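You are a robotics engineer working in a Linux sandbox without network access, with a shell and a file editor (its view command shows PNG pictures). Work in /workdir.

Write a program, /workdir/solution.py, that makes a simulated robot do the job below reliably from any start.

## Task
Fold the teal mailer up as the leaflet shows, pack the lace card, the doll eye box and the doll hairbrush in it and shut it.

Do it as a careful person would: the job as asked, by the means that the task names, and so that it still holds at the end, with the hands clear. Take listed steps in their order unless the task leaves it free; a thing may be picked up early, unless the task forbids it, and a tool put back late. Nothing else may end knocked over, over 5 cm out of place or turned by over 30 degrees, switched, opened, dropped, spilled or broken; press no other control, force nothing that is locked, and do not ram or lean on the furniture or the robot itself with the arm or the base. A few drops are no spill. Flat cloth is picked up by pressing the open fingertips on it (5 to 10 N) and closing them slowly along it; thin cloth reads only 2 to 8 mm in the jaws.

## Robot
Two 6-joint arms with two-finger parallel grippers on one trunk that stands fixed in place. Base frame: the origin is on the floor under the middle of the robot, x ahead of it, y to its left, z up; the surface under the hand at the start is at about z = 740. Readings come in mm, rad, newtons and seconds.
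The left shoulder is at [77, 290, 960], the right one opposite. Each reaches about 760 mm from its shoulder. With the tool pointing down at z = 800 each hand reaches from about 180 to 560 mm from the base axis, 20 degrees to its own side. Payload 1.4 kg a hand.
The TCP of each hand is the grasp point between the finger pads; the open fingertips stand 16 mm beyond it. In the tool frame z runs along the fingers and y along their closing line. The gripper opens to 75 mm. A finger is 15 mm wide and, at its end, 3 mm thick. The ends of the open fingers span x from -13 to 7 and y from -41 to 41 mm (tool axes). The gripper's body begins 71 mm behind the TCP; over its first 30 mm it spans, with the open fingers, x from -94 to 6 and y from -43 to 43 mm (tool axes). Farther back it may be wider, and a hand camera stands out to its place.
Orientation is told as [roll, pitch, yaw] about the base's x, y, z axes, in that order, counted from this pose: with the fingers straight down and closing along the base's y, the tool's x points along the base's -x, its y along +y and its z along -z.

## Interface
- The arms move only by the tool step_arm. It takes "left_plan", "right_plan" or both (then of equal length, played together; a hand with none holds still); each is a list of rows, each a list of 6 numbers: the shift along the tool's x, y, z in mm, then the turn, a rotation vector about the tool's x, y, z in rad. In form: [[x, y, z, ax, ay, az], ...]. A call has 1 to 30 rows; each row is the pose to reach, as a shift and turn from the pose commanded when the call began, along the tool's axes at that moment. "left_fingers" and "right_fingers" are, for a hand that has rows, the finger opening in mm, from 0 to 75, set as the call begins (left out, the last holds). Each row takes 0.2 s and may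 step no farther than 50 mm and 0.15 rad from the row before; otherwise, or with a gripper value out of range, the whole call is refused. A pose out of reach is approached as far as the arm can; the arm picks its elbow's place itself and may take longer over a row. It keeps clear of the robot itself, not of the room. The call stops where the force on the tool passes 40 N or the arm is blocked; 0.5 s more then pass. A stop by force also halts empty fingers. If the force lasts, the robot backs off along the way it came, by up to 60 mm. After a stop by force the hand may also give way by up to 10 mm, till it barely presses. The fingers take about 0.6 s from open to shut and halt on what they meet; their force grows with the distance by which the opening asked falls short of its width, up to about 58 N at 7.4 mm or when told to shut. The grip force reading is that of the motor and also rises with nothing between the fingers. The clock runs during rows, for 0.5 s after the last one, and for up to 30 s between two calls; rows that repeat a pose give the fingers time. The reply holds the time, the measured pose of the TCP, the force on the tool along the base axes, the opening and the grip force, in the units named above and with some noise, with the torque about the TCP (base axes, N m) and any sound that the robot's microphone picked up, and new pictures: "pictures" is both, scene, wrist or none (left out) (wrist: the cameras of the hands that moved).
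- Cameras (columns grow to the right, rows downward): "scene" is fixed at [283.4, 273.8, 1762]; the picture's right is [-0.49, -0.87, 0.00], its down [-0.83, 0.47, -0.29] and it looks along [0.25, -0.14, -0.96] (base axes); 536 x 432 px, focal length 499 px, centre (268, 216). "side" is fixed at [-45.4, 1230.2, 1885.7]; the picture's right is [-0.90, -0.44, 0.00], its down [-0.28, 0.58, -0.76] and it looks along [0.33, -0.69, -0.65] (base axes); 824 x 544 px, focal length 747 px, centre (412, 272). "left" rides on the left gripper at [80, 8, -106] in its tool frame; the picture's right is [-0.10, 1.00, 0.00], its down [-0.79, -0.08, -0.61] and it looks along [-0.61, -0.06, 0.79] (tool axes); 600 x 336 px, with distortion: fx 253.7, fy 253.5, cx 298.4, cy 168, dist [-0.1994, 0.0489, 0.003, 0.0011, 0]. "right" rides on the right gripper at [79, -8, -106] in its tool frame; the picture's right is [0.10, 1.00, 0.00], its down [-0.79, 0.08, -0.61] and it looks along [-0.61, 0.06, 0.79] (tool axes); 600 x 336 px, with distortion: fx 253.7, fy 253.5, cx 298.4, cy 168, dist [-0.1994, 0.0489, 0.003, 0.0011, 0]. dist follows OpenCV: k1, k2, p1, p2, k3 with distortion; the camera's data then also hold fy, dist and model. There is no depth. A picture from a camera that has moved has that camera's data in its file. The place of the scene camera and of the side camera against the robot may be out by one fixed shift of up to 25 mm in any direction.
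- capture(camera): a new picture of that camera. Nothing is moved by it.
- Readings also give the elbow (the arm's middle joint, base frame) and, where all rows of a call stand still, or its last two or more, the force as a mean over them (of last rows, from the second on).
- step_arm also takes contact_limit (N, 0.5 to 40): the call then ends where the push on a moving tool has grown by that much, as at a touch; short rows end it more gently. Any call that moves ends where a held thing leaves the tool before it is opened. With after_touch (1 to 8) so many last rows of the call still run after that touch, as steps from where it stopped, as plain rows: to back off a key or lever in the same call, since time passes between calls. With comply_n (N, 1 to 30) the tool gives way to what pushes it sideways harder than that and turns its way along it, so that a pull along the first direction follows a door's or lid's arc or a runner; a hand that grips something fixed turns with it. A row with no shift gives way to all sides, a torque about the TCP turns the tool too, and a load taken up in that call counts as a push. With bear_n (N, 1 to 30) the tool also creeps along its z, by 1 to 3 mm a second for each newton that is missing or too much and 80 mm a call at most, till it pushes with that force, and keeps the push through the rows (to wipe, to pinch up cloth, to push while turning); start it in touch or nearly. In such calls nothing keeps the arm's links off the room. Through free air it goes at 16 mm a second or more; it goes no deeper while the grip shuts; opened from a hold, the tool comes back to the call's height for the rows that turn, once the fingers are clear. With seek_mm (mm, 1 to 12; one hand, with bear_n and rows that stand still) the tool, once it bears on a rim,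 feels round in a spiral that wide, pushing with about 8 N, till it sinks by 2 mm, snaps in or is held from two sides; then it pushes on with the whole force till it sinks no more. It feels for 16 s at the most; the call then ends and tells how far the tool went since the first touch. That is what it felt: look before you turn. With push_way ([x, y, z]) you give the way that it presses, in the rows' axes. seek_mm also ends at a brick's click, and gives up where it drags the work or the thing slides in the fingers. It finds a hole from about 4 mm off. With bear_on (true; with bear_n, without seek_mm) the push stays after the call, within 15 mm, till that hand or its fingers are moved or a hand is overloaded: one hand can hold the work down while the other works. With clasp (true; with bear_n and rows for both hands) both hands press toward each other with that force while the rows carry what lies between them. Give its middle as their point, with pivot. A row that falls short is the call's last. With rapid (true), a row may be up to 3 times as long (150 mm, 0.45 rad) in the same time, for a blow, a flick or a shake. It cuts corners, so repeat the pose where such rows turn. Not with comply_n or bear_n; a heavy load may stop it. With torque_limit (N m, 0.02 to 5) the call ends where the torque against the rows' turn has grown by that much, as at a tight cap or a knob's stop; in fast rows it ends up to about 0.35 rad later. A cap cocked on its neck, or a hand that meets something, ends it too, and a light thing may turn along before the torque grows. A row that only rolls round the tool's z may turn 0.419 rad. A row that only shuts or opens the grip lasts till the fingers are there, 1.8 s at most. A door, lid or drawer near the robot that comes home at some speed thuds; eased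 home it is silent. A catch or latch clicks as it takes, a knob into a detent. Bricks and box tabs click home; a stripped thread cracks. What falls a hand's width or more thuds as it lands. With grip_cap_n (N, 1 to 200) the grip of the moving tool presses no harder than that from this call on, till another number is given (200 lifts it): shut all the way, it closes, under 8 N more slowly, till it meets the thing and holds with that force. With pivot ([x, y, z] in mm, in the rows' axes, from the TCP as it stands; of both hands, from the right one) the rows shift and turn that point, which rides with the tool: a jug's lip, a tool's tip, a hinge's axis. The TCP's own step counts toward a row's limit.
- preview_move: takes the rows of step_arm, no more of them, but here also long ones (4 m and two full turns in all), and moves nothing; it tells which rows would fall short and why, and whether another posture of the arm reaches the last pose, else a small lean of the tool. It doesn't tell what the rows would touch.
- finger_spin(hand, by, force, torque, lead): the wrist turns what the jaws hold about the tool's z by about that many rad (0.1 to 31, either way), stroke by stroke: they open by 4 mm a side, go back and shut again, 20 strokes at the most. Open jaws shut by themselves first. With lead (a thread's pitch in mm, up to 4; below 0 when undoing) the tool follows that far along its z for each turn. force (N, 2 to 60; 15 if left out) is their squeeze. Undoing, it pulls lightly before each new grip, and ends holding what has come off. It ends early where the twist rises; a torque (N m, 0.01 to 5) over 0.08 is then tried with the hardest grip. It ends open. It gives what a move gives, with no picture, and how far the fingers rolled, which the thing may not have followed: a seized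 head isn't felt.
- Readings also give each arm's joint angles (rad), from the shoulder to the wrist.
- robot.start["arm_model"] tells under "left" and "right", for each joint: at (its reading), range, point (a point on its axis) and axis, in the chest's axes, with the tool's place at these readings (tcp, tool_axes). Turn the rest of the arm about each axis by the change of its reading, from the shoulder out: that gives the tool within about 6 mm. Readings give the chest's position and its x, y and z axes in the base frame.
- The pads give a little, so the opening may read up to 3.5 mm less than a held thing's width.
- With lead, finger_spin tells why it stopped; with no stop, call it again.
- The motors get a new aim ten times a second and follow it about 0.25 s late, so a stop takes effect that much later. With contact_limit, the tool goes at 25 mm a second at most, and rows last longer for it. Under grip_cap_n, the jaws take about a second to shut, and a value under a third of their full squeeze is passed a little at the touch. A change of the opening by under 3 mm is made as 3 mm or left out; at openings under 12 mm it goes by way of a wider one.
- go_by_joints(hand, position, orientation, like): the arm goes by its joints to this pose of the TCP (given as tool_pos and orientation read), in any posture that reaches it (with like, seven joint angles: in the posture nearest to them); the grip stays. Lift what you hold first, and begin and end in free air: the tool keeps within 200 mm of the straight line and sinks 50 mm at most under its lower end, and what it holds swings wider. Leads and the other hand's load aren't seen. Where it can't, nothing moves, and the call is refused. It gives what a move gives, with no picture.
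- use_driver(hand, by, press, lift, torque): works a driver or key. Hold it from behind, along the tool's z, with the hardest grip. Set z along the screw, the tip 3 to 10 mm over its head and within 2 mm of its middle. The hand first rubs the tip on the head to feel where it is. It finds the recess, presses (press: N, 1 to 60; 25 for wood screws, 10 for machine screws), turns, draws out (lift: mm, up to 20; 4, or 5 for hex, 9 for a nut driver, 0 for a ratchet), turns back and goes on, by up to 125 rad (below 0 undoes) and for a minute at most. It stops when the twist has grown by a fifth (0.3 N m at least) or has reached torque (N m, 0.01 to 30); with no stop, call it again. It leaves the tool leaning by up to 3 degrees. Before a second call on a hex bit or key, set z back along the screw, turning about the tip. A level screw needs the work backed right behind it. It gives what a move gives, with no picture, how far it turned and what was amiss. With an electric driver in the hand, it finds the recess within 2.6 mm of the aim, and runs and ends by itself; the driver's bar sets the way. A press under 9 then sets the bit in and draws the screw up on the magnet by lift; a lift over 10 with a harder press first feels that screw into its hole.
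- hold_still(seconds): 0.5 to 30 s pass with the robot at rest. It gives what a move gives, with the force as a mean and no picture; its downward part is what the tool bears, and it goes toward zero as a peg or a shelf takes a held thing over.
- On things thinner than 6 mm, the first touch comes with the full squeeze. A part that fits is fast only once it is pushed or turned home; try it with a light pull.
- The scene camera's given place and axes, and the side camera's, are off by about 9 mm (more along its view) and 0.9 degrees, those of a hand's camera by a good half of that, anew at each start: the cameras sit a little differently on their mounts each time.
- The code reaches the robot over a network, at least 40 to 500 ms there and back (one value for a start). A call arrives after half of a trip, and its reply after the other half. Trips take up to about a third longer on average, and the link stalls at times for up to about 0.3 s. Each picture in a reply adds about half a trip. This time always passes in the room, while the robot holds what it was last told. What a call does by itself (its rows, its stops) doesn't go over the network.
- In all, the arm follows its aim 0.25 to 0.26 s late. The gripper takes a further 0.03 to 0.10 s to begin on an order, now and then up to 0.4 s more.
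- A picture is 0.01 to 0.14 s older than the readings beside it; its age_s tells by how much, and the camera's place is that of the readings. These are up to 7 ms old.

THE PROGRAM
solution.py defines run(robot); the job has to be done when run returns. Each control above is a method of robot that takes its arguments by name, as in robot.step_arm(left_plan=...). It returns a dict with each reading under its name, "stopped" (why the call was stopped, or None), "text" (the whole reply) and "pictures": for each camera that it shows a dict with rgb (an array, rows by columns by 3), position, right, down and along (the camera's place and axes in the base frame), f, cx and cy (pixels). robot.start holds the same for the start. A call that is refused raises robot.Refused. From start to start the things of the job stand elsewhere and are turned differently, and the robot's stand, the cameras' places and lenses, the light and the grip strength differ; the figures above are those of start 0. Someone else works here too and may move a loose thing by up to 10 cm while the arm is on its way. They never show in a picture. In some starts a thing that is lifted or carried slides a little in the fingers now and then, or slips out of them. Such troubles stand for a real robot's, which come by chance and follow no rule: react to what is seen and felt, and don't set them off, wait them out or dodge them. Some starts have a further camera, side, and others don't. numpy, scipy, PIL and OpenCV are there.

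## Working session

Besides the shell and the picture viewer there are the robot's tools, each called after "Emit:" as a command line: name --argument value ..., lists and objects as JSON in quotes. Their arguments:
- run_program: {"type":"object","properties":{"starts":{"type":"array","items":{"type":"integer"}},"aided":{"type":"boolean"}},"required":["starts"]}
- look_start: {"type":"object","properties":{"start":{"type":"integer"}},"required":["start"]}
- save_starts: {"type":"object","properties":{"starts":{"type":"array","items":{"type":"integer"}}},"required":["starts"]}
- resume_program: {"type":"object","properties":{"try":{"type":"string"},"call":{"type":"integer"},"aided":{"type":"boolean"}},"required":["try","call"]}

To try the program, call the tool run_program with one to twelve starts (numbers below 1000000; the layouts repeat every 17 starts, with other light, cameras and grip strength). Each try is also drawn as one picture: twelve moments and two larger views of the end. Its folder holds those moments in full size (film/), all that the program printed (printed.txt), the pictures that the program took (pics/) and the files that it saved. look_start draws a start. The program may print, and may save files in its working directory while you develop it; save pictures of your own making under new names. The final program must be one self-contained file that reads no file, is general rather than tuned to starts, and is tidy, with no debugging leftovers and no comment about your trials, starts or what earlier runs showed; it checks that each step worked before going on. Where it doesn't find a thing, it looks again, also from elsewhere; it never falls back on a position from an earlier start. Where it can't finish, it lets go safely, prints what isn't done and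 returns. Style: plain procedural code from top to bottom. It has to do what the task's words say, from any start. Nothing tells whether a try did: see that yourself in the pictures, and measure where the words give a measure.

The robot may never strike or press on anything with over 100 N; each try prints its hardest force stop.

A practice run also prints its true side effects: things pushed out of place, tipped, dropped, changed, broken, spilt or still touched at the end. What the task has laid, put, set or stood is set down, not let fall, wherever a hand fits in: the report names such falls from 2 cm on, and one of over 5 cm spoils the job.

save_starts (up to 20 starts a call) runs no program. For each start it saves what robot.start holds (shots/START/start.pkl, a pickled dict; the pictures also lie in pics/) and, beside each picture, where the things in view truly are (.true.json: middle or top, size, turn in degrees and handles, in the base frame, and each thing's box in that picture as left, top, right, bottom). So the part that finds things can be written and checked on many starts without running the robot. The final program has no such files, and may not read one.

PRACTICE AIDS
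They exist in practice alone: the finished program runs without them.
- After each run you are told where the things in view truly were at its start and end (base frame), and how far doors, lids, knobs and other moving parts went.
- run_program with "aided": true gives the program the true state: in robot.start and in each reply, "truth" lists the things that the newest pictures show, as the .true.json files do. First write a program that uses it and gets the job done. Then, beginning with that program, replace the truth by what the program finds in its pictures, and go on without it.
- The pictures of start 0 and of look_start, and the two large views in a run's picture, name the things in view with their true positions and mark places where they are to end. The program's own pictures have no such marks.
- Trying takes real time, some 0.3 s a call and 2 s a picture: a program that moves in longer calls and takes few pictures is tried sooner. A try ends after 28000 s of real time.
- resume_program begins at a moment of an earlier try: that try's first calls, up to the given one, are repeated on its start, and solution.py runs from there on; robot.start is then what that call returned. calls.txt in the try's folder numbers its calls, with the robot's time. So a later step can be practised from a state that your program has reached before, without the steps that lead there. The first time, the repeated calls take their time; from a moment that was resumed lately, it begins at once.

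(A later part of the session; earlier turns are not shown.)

```bash
cd /workdir && wc -l src/*.py && cat src/i_sides.py
```

```text
    92 src/a_math.py
   267 src/b_arm.py
   100 src/c_mailer.py
   235 src/d_vision.py
    82 src/d_vision2.py
   116 src/d_vision3.py
   106 src/e_start.py
   194 src/f_hand.py
   119 src/f_look.py
   160 src/g_fold.py
   111 src/h_walls.py
   269 src/i_sides.py
   258 src/j_things.py
   200 src/k_lid.py
    45 src/l_run.py
  2354 total
# ---------------------------------------------------------------- the ears and the side walls

def rolled(side, outer, bend):
    """The pose of an inner wall with the outer wall at one angle and the two creases above it bent by another in all."""
    top = np.interp(bend, (20, 40, 125, 180), (0, 8, 11, 90))
    angles = {f"{side} outer": outer, f"{side} top": top, f"{side} inner": bend - top}
    return panel_poses(refolded(angles))[f"{side} inner"], angles


def side_bend(side):
    return S.mailer.angles[f"{side} top"] + S.mailer.angles[f"{side} inner"]


def is_latched(side):
    return S.mailer.angles[f"{side} outer"] > 80 and side_bend(side) > 160


def side_pose(side, outer, bend, lean, opening, reach, u=-12, pitch=27):
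    """The pose of a hand whose inner fingertip bears on an inner wall, reach mm from its end."""
    s, M = SIDES[side], rolled(side, outer, bend)[0]
    R = turn(way(0, -np.radians(pitch * np.interp(outer, (20, 90), (0.1, 1))))) @ aimed(-90 * s, lean, 180)
    if outer + bend < 66:
        point = apply(M, (u, 248.2 * s, 0)) + reach * leaning(bearing(-90 * s), 24) + way(0, 2.5 * s, -2)
    else:
        point = apply(M, (u, (248.2 - reach) * s, np.interp(bend, (90, 150), (-3.5, 0))))
    return tip_at(R, point + R[:, 1] * np.sign(R[:, 1] @ way(0, s, -1)) * opening / 2)


def raising_steps(side):
    """(outer, bend, lean, opening, reach) on the way from behind an inner wall to above the upright side.

    The fingers open while the hand still moves inward: a finger that drew back would pull the side down again.
    """
    start, rest = S.mailer.angles[f"{side} outer"], side_bend(side)
    reach = np.clip((73 * np.sin(np.radians(start)) + 70 * np.sin(np.radians(start + rest)) - 7) / np.cos(np.radians(24)), 10, 20)
    steps, opening = [(start, rest, 34, 0, reach)], 0
    for outer, bend, lean in ((3, 0, 34), (8, 0, 34), (14, 0, 34), (21, 0, 34), (30, 40, 34), (38, 43, 34), (46, 45, 34), (54, 46, 34),
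                              (62, 47, 34), (70, 48, 33), (77, 49, 30), (84, 50, 26), (90, 53, 22), (90, 62, 14), (90, 71, 7), (90, 80, 7)):
        if outer > start + 2:
            opening, reach = min(opening + 10.5 * (outer > 35), 75), min(reach + 2, 20)
            steps.append((outer, max(bend, rest + np.interp(outer - start, (0, 3, 8, 21), (0, 4, 8, 15))), lean, opening, reach))
    return steps


def ear_pull(hand, opening, height, v=96, u=0):
    return resting(slanted(0, -12 * SIDES[hand], 90 * SIDES[hand]), spot(u, v * SIDES[hand], height), opening)


def hold_floor(hand):
    """Slides the mailer to where both hands reach it and presses its floor down, out of the other hand's way."""
    if is_latched("left"):
        slide_box(WALLS_PLACE)
    else:
        slide_blank(WALLS_PLACE, 11 if S.mailer.angles["left outer"] < 25 else 35)
    if hand == "left":
        press_down(hand, aimed(-40, 17, 171), spot(-19, 27, CARD))
    else:
        press_down(hand, aimed(45, 20, 194), spot(-8, -29, CARD))


# How the hand slants (see slanted) while it sweeps an ear: with the ear open, half way and far in.
EAR_SLANTS = {"left front ear": vec([(24, -39, 92), (27, -44, 135), (-2, -29, 99)]),
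              "left back ear": vec([(1, -51, 156), (27, -39, 226), (30, -41, 258)]),
              "right front ear": vec([(26, 32, -89), (26, 46, -140), (-12, 37, -96)]),
              "right back ear": vec([(5, 53, -157), (23, 39, -226), (29, 43, -249)])}


def fold_ear(name):
    side, wall, _ = name.split()
    s = SIDES[side]
    point = (73.5 if wall == "back" else -73.5, s * 136.5, -4)

    def attitude_at(angle):
        return slanted(*[np.interp(angle, (10, 85, 165), column) for column in EAR_SLANTS[name].T])

    def pose_at(angle):
        x, y, z = apply(panel_at(name, angle), point)
        return tip_at(attitude_at(angle), (x, y, max(z, TABLE + 13)))

    hold_floor(other(side))
    start = S.mailer.angles[name] * (S.mailer.angles[name] > 12)
    travel(side, raised(pose_at(start - 38), way(0, 22 * s, 24)), 0)
    follow(side, [pose_at(start - 38), pose_at(start - 22)], step=8)
    angles = [angle for angle in (-8, 4, 16, 30, 48, 68, 90, 110, 128, 144, 156, 165) if angle > start - 15]
    pushes = np.outer(np.interp(angles, (0, 100, 165), (0.6, 1, 2.4)), UP)
    guide(side, [pose_at(angle) for angle in angles], [panel_at(name, angle)[:3, :3] for angle in angles], pushes, (1, 1, 2.5))
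    follow(side, [pose_at(a) for a in (150, 130, 110, 90, 70)], step=12)
    S.mailer.angles[name] = 88
    lift_off(other(side))


def lead_side(side, steps, push, most):
    for outer, bend, lean, opening, reach in steps:
        guide(side, [side_pose(side, outer, bend, lean, opening, reach)], rolled(side, outer, bend)[0][:3, :3], push, most, fingers=opening, slack=15)
        S.mailer.angles.update(rolled(side, outer, bend)[1])


def raise_side(side):
    steps = raising_steps(side)
    first = side_pose(side, *steps[0])
    start = raised(first, way(0, (6.5 + 0.4 * steps[0][4]) * SIDES[side]))
    travel(side, raised(start, 28 * UP), 0)
    follow(side, [start, first], step=6)
    lead_side(side, steps[1:], (0, 0, 1.7), (1, 3, 3))


def raise_side_again(side):
    """Takes a side that has sprung back between the fingers and stands it up."""
    outer = S.mailer.angles[f"{side} outer"]
    first = side_pose(side, outer, 108, 92 - outer, 68, 24)
    travel(side, raised(first, -np.interp(side_bend(side), (45, 110), (68, 40)) * first[:3, 2] + 10 * UP), 68)
    follow(side, [first], step=6)
    steps = [(angle, 108, 92 - angle, 48, 24) for angle in np.linspace(outer, 91, 7)]
    lead_side(side, steps + [(91, 108, 2, 52, 20), (90, 109, 3, 58, 15)], (0, 0, 0.3), (1, 3, 1))


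def read_walls(hand):
    """The mailer as it is seen from over the hand's ears, while the other hand holds its side up."""
    known = S.mailer
    read_mailer([take_view(hand), take_view("scene")], ["front", "back", f"{hand} front ear", f"{hand} back ear"], 5)
    seen, S.mailer = S.mailer, known
    return refolded({name: known.angles[name] for name in carried_by(f"{other(hand)} outer")}, seen)


def pull_ears(hand):
    """Presses on the top edges of both ears of the hand's own side and draws them together, which stands their walls up.

    The ears are kept a little open, as they would give way inward.
    """
    middle, aside = 0.6 * (S.mailer.angles["front"] - S.mailer.angles["back"]), np.zeros(3)
    for _ in range(3):
        follow(hand, [raised(ear_pull(hand, 75, 80, u=middle), aside)], step=8)
        settle(hand)
        follow(hand, [raised(ear_pull(hand, 75, 73, u=middle), aside)] * 2, step=3, push=[0 * UP, -3 * UP])
        miss = (spot(middle, 96 * SIDES[hand], 0) - fingertip(hand)) * (1, 1, 0)
        if np.linalg.norm(miss) < 4.5:
            break
        aside += 0.6 * miss
    for t in np.r_[-0.2, -0.1, np.linspace(0, 1, 11), 1]:
        opening = min(75 - 40 * t, 75)
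        pose = ear_pull(hand, opening, 73 - 10 * max(t, 0), 97 + 3.5 * max(t, 0), middle * min(1 - t, 1))
        guide(hand, [pose], np.eye(3), -np.interp(t, (-0.3, 0, 1), (3, 10, 16)) * UP, (3, 2.5, 0), fingers=opening, slack=28)
    S.mailer.angles.update(front=86, back=86)


def release_ears(hand):
    """Swings the ears under the fingertips back in before it leaves them."""
    for v in (95, 91, 87, 84, 84):
        if (fingertip(hand) - spot(0, 0, 0)) @ way(0, SIDES[hand]) > 86:
            guide(hand, [ear_pull(hand, 35, 62, v)], np.eye(3), way(0, -1.5 * SIDES[hand], -8), (3, 3, 0), slack=60)
    lift_off(hand, 40)


def pull_walls_up(hand):
    """Holds the front and back walls upright by their ears; begins anew where a finger has slipped off."""
    for _ in range(3):
        travel(hand, ear_pull(hand, 75, 100), 75)
        S.mailer = read_walls(hand)
        if min(S.mailer.angles[f"{hand} {wall} ear"] for wall in ("front", "back")) < 75:
            break
        pull_ears(hand)
        seen = read_walls(hand).angles
        if min(seen["front"], seen["back"]) > 80 and fingertip(hand)[2] > TABLE + 55:
            return
        release_ears(hand)
    raise Trouble("the front and back walls would not stand up")


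PALM = vec(8, 0, -68)


def astride(side, v, z, pitch=33):
    return tip_at(slanted(pitch, 0, 180), spot(14, v * SIDES[side], z))


def roll_in(side):
    """Turns the inner wall of an upright side down between the fingers."""
    steps = [(90, 89, 6, 75, 17), (90, 99, 5, 70, 14), (90, 110, 4, 63, 12)]
    lead_side(side, [step for step in steps if step[1] > side_bend(side)], (0, 0, 1.7), (1, 3, 3))
    for step in ((90, 122, 3, 55, 13, -4, 29), (90, 130, 2, 51, 12, 4, 31), (90, 140, 1, 45, 12, 12, 33)):
        guide(side, [side_pose(side, *step)], rolled(side, *step[:2])[0][:3, :3], (0, 0, 1.5), (2, 3, 4), fingers=step[3])
    guide(side, [astride(side, 79, 30), astride(side, 81, 25)], np.eye(3), -UP, (2, 2, 3))
    follow(side, [astride(side, 94, 20)], step=3, fingers=15, rest=6, push=-2 * UP)


def roll_out(side):
    """Lets a side that is not latched spring back between the opening fingers, so that it does not cling to them."""
    S.arms[side].contact = TIP
    follow(side, [astride(side, 94.5, 20)])
    for step in ((90, 140, 1, 45, 12, 12, 33), (90, 122, 3, 58, 13, -4, 29), (88, 109, 4, 66, 17), (70, 108, 22, 72, 22), (54, 108, 38, 75, 22)):
        follow(side, [side_pose(side, *step)], step=8, fingers=step[3], grip_cap_n=200)
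    S.mailer.angles.update(side_angles(side, 51, 115))


def press_top(side):
    """Presses a side's top down with the palm while the fingers close gently on its two walls. Tells whether the tabs clicked."""
    def press(force, pitch=33, **options):
        pose = astride(side, 94.5, max(fingertip(side)[2] - TABLE - force / 10, lowest), pitch)
        follow(side, [pose], push=-min(force, most) * UP, jolts=3, **{"rest": 3, **options})

    # The left arm works nearer its shoulder, where it is stiffer.
    lowest, most = (11, 23) if side == "left" else (4, 26)
    S.arms[side].contact = PALM
    for light in (9, 15, 5, 12, 7):
        press(light, fingers=15)
        for squeeze in (3, 7, 13):
            if S.reply[side + "_grip_width"] > 10.3:
                press(light, fingers=0, grip_cap_n=squeeze, rest=8)
        if S.reply[side + "_grip_width"] < 6:
            return False
        for force in (16, 19, 22, 24):
            if S.clicks < 2:
                press(force, grip_cap_n=3)
        press(24, fingers=13.5, grip_cap_n=200)
        press(26, 35)
        press(26, 34)
        if S.clicks >= 2:
            break
    for lowest in range(lowest - 2, 3, -2):
        if S.reply[side + "_contact_force"][2] < 31:
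            press(26)
    press(14)
    return S.clicks > 0


def latch_side(side):
    """Rolls a side's inner wall in and presses it home, or else lets it out again. Tells whether it has latched."""
    roll_in(side)
    if S.reply[side + "_grip_width"] > 21 or not press_top(side):
        roll_out(side)
        return False
    S.mailer.angles.update(side_angles(side, 90, 180))
    return True


def leave_top(side):
    follow(side, [astride(side, 94.5, 14)])
    S.arms[side].contact = TIP
    follow(side, [astride(side, 94.5, 16)], fingers=26)
    follow(side, [astride(side, 94.5, 16), raised(astride(side, 94.5, 92), way(-36, 0))], step=12)


def fold_side(side):
    """Stands a side up against its two ears and latches its inner wall over them."""
    S.clicks = 0
    ears = [f"{hand} {wall} ear" for hand in {side, "right"} for wall in ("front", "back") if S.mailer.angles[f"{hand} outer"] < 25]
    look(ears)
    for name in sorted(ears):
        fold(name, 78, fold_ear, name)
    hold_floor(other(side))
    if side_bend(side) < 44 or S.mailer.angles[f"{side} outer"] < 25:
        raise_side(side)
    else:
        raise_side_again(side)
    lift_off(other(side), 55)
    if side == "left":
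        pull_walls_up("right")
        latched = latch_side(side)
        release_ears("right")
    else:
        grip_side("left")
        latched = latch_side(side)
    if not latched:
        raise Trouble(f"the {side} side has not latched")
    leave_top(side)
    if side == "right":
        leave_side("left")
```

```bash
cd /workdir && cat src/j_things.py
```

```text
# ---------------------------------------------------------------- moving the things

# Where each thing can be gripped: how far along it, the fingers' turn against it (degrees), its width there, and the cost.
GRIPS = {"lace card": [(0, 0, 44, 0)], "doll eye box": [(0, 0, 40, 0), (0, 90, 52, 2)], "doll hairbrush": [(-12, 0, 13, 0), (-28, 0, 13, 2)]}
PACKING_PLACE = vec(385, 72, 0)
SLOTS = {"lace card": (5, 44), "doll eye box": (0, -45), "doll hairbrush": (4, -1)}


def make_grasps(name):
    """Ways to grip a thing, the best first, with the hand's pose in the thing's frame. Those of cost 0 fit in the mailer."""
    grasps = []
    for (along, twist, width, cost), flip, skew, pitch, roll in product(
            GRIPS[name], (0, 180), (0, 15, -15, 30, -30, 42, -42, 54, -54), (29, 22, 36, 40, 44, 10, 0, -12), (0, 9, -9, 17, -17)):
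        span = width / np.cos(np.radians(skew)) + 22 * np.tan(np.radians(abs(skew)))
        if span > 67 or span * np.sin(np.radians(abs(roll))) > 11 or (abs(skew) > 15 and along == -12):
            continue
        ahead = turn([0, 0, np.radians(twist + flip + skew)])[:, 0]
        R, opening = turn(np.radians(roll) * ahead) @ attitude(leaning(ahead, pitch), -ahead), min(span + 26, 75)
        grasps.append(SimpleNamespace(
            hold=resting(R, vec(along, 0, 1.5) + pitch / 9 * ahead, opening), opening=opening, width=width, span=span, pitch=pitch,
            turn=twist + flip + skew, cost=cost + abs(skew) / 10 + abs(roll) / 5 + max(abs(pitch - 29) - 7, 0) / 7))
    return sorted(grasps, key=lambda grasp: (grasp.cost, abs(grasp.pitch - 29)))


def above(pose, height=45):
    """A pose over another; far out, it is drawn a little toward the arm's base."""
    inward = (S.arms["right"].points[0] - pose[:3, 3]) * (1, 1, 0)
    return raised(pose, height * (UP + np.interp(np.linalg.norm(inward), (380, 480), (0, 0.25)) * unit(inward)))


def is_free(pose, opening, room, elbow=38):
    """Whether the right hand has room in a pose and over it, with its elbow bent by so many degrees or more."""
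    q = posture("right", pose)
    if q is None or room(q, opening) < 4:
        return False
    high, miss = motor_angles("right", above(pose), q)
    return miss < 1 and room(high, 75 * (opening > 0)) > 4 and min(q[ELBOW], high[ELBOW]) > np.radians(elbow)


def choose_grasp(name, place):
    """The best grasp of a thing for which there is room, or None."""
    room, grasps = surroundings("right", name), make_grasps(name)
    for elbow, grasp in product((32, 24), grasps):
        if is_free(on_table(*place) @ grasp.hold, grasp.opening, room, elbow):
            return grasp
    return None


def spare_room(middles, goal):
    """How far balls on the table are from the mailer, on its way to a goal, and from where its right flap is taken up."""
    stops = [SimpleNamespace(place=place, angles=S.mailer.angles) for place in np.linspace(S.mailer.place, goal, 5)]
    gaps = [panel_gaps(vec(list(panel_poses(stop).values())), middles - 6 * UP, THING_BALL).min(0) for stop in stops]
    if S.mailer.angles["right outer"] < 45:
        gaps.append(box_gaps((vec(-68, -300, 0), vec(62, -240, 20), 0), apply(inverse(on_table(*goal)), middles), THING_BALL))
    return np.min(gaps, 0)


def clearances(name, places, goal):
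    """How far a thing would be from all else at these places."""
    others = np.vstack([thing_balls(n, place) for n, place in S.things.items() if n != name] + [1e4 * UP])
    middles = np.vstack([thing_balls(name, place) for place in places])
    gaps = [cdist(middles, others).min(1) - 30, middles[:, 0] - S.station[0] - TABLE_EDGE + 3, spare_room(middles, goal) - 5]
    return np.min(gaps + [box_gaps(box, middles, THING_BALL) for box in S.obstacles], 0).reshape(len(places), -1).min(1)


def choose_spot(name, grasp, goal):
    """A place on the table where a thing is out of the way and easy to grip again."""
    base, ranked, room = S.arms["right"].points[0], [], surroundings("right", name)
    for x in np.arange(S.station[0] + TABLE_EDGE + 30, 641, 12):
        rows = vec(list(product([x], np.arange(S.station[1] - 200, -20, 12), np.radians([0, 17, -17, 35, -35, 60, -60, 90, -90]))))
        places = np.c_[rows[:, :2], np.arctan2(rows[:, 1] - base[1], x - base[0]) + rows[:, 2] - np.radians(grasp.turn)]
        gaps, reach = clearances(name, places, goal), np.hypot(x - base[0], rows[:, 1] - base[1])
        merits = np.minimum(gaps, 18) + np.minimum(gaps, 70) / 10 - abs(reach - 430) / 30 - 4 * abs(rows[:, 2]) - 9 * (rows[:, 1] < S.station[1])
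        ranked += [(merit, place) for merit, place, gap in zip(merits, places, gaps) if gap > 7]
    ranked, distinct = [place for _, place in sorted(ranked, key=lambda row: -row[0])], np.zeros((0, 3))
    for place in ranked:
        if not (abs(distinct - place) < (20, 20, 0.35)).all(1).any():
            distinct = np.vstack([distinct, place])
    for places, laters in ((distinct, [later for later in make_grasps(name) if later.cost == 0]), (ranked, [grasp])):
        for place in places:
            if is_free(on_table(*place) @ grasp.hold, grasp.span + 14, room):
                if any(is_free(on_table(*place) @ later.hold, later.opening + 6, room) for later in laters):
                    return place
    raise Trouble(f"there is no room to put the {name} aside")


def rake(name):
    """Draws a thing that cannot be gripped where it lies toward the open table, under the shut fingers."""
    place, base, room = S.things[name], S.arms["right"].points[0], surroundings("right", name)
    outward, ranked = unit((place - base) * (1, 1, 0)), []
    for angle, length in product(np.radians(np.arange(0, 360, 20)), (45, 75)):
        shift = length * turn([0, 0, angle])[:, 0]
        gaps = clearances(name, place + np.outer(np.linspace(0, 1, 6), shift), S.mailer.place)
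        if gaps.min() > min(gaps[0], 0) - 6:
            ranked.append((min(gaps[-1], 45) - abs(np.hypot(*(place + shift - base)[:2]) - 430) / 3, shift))
    for _, shift in sorted(ranked, key=lambda row: -row[0])[:6]:
        for lean, skew, roll in product((30, 45, 58, 15), np.radians((0, -20, 20, -40, 40, -60)), np.radians((0, -45, 45, -90))):
            ahead = turn([0, 0, skew]) @ outward
            R, top = attitude(leaning(ahead, lean), -ahead) @ turn([0, 0, roll]), vec(*place[:2], TABLE + 14)
            if all(is_free(resting(R, point), 0, room, 24) for point in (top, top + shift)):
                press_down("right", R, top, force=4)
                follow("right", [resting(R, top + shift)], step=6, push=1.5 * unit(shift) - 4 * UP, rest=3)
                return lift_off("right")
    raise Trouble(f"there is no way to get at the {name}")


def approach(name):
    """Brings the open right hand over a thing, looking until that stays where it is. Gives the grasp."""
    for _ in range(6):
        if name not in S.things:
            find_things([name])
        planned = S.things[name]
        grasp = choose_grasp(name, planned)
        if grasp is None:
            rake(name)
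            find_things([name], look())
            continue
        travel("right", above(on_table(*planned) @ grasp.hold), 75)
        view = take_view("right")
        fit, place = locate_thing(view, name, planned, 65)
        if fit < SURE:
            fit, place = locate_thing(view, name, planned, 130)
        if fit < SURE:
            del S.things[name]
            continue
        if name != "doll hairbrush":
            place[2] = planned[2] + wrap(place[2] - planned[2], np.pi)
        S.things[name] = place
        near = np.hypot(*(place - planned)[:2]) < 14 and abs(wrap(place[2] - planned[2])) < 0.25
        if near and is_free(on_table(*place) @ grasp.hold, grasp.opening, surroundings("right", name), 22):
            return grasp
    raise Trouble(f"the {name} was not found again from close by")


def check_grip():
    if S.reply["right_grip_width"] < 5:
        raise Trouble("the fingers have lost what they held")


def pick_up(name, grasp, doubt):
    """Grips a thing and lifts it, if it is as wide as expected to within so many mm."""
    pose, arm = on_table(*S.things[name]) @ grasp.hold, S.arms["right"]
    follow("right", [above(pose, 22)], step=10, fingers=grasp.opening)
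    settle("right", 1.5)
    follow("right", [above(pose, 10), pose], step=4, push=[0 * UP, -1.5 * UP], jolts=1)
    if fingertip("right")[2] > apply(pose, TIP)[2] + 6:
        raise Trouble(f"the fingers came down on the {name}")
    follow("right", [pose], fingers=0, push=-1.5 * UP, rest=8, grip_cap_n=14)
    if not max(grasp.width - doubt, 6) < S.reply["right_grip_width"] < grasp.span + doubt:
        raise Trouble(f"the fingers did not close on the {name}")
    S.taken = (name, S.things[name], pose)
    arm.load = apply(inverse(pose), thing_balls(name, S.things.pop(name)))
    follow("right", [pose, above(pose, 12), above(pose)], step=9)
    check_grip()


def put_down(pose, top):
    """Lowers what the right hand holds from a pose on top to one below, lets go of it and rises again."""
    rise = unit(top[:3, 3] - pose[:3, 3])
    follow("right", [raised(pose, 14 * rise)], step=12)
    settle("right", 1.5)
    width = follow("right", [pose], step=4, push=-UP)["right_grip_width"]
    check_grip()
    S.arms["right"].load = np.zeros((0, 3))
    follow("right", [pose], fingers=width + 13, rest=3, grip_cap_n=200)
    follow("right", [raised(pose, 22 * rise), top], step=10)


def put_on_table(name, place, pose):
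    travel("right", above(pose))
    put_down(pose, above(pose))
    S.things[name] = place


def put_aside(name, grasp, goal):
    place = choose_spot(name, grasp, goal)
    pick_up(name, grasp, 21)
    put_on_table(name, place, on_table(*place) @ grasp.hold)


def put_in(name, grasp):
    """Sets a thing in its slot, with the hand leaning clear of the lid and of the nearer side wall."""
    travel("left", PARKED["left"])
    pick_up(name, grasp, 7)
    u, v = SLOTS[name]
    tilt = np.radians([v / 11, grasp.pitch - 29, 0])
    slot = frame(turn(tilt), (u, v, CARD + abs(tilt[:2]) @ SIZES[name][::-1] / 2))
    pose = on_table(*S.mailer.place) @ slot @ on_table(0, 0, -np.radians(grasp.turn), 0) @ grasp.hold
    travel("right", raised(pose, 98 * UP))
    make_sure("right")
    put_down(pose, raised(pose, 98 * UP))


def clear_way(goal):
    """Puts aside the things that lie where the blank is to be slid and worked on, as far as that can be done."""
    def in_way():
        return [name for name, place in S.things.items() if spare_room(thing_balls(name, place), goal).min() < 9 and tried.count(name) < 3]

    tried = []
    while in_way():
        name = min(in_way(), key=lambda n: (tried.count(n), S.things[n][0]))
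        try:
            grasp = approach(name)
            if name in in_way():
                put_aside(name, grasp, goal)
        except Trouble as trouble:
            back_off(trouble)
        tried.append(name)
        find_things(LOOKS, look())


def is_fuller(views):
    """Whether the pictures show something that is not teal on the mailer's floor, besides what has been packed before."""
    cells = [cell for cell in product(range(-48, 49, 8), range(-80, 81, 8))
             if all((abs(vec(cell) - SLOTS[name]) > vec(SIZES[name]) / 2 + 8).any() for name in S.packed)]
    points, votes = vec([spot(*cell, CARD + 10) for cell in cells]), 0
    for view in views:
        pixels = project(view.picture, view.camera, points)
        clear = (ray_hits(panel_poses(S.mailer), view.camera[:3, 3], points).min(1) > 1) & (sample(view.free, pixels) > 0.9)
        votes += clear * np.sign(0.22 - sample(view.tint, pixels))
    return (votes > 0).sum() > 14


def is_on_table(name, views):
    """Searches for a thing that may have slipped out of the fingers; it may also have fallen into the mailer."""
    S.things.pop(name, None)
    try:
        find_things([name], views)
    except Trouble:
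        if is_fuller(views):
            return False
        raise
    if (abs(apply(inverse(on_table(*S.mailer.place)), vec(*S.things[name][:2], 0))[:2]) < (60, 90)).all():
        del S.things[name]
    return name in S.things


def pack(name):
    """Puts a thing in the mailer; by way of an open place where it is hard to grip as it lies, or after two failures."""
    for tries in range(11):
        set_in = False
        try:
            slide_box(PACKING_PLACE)
            grasp = approach(name)
            if grasp.cost == 0 and tries % 3 < 2:
                put_in(name, grasp)
                set_in = True
            else:
                put_aside(name, grasp, S.mailer.place)
        except Trouble as trouble:
            back_off(trouble)
        views = look()
        if (set_in and is_fuller(views)) or not is_on_table(name, views):
            S.aside = np.zeros(3)
            return S.packed.append(name)
    raise Trouble(f"the {name} is not packed")
```

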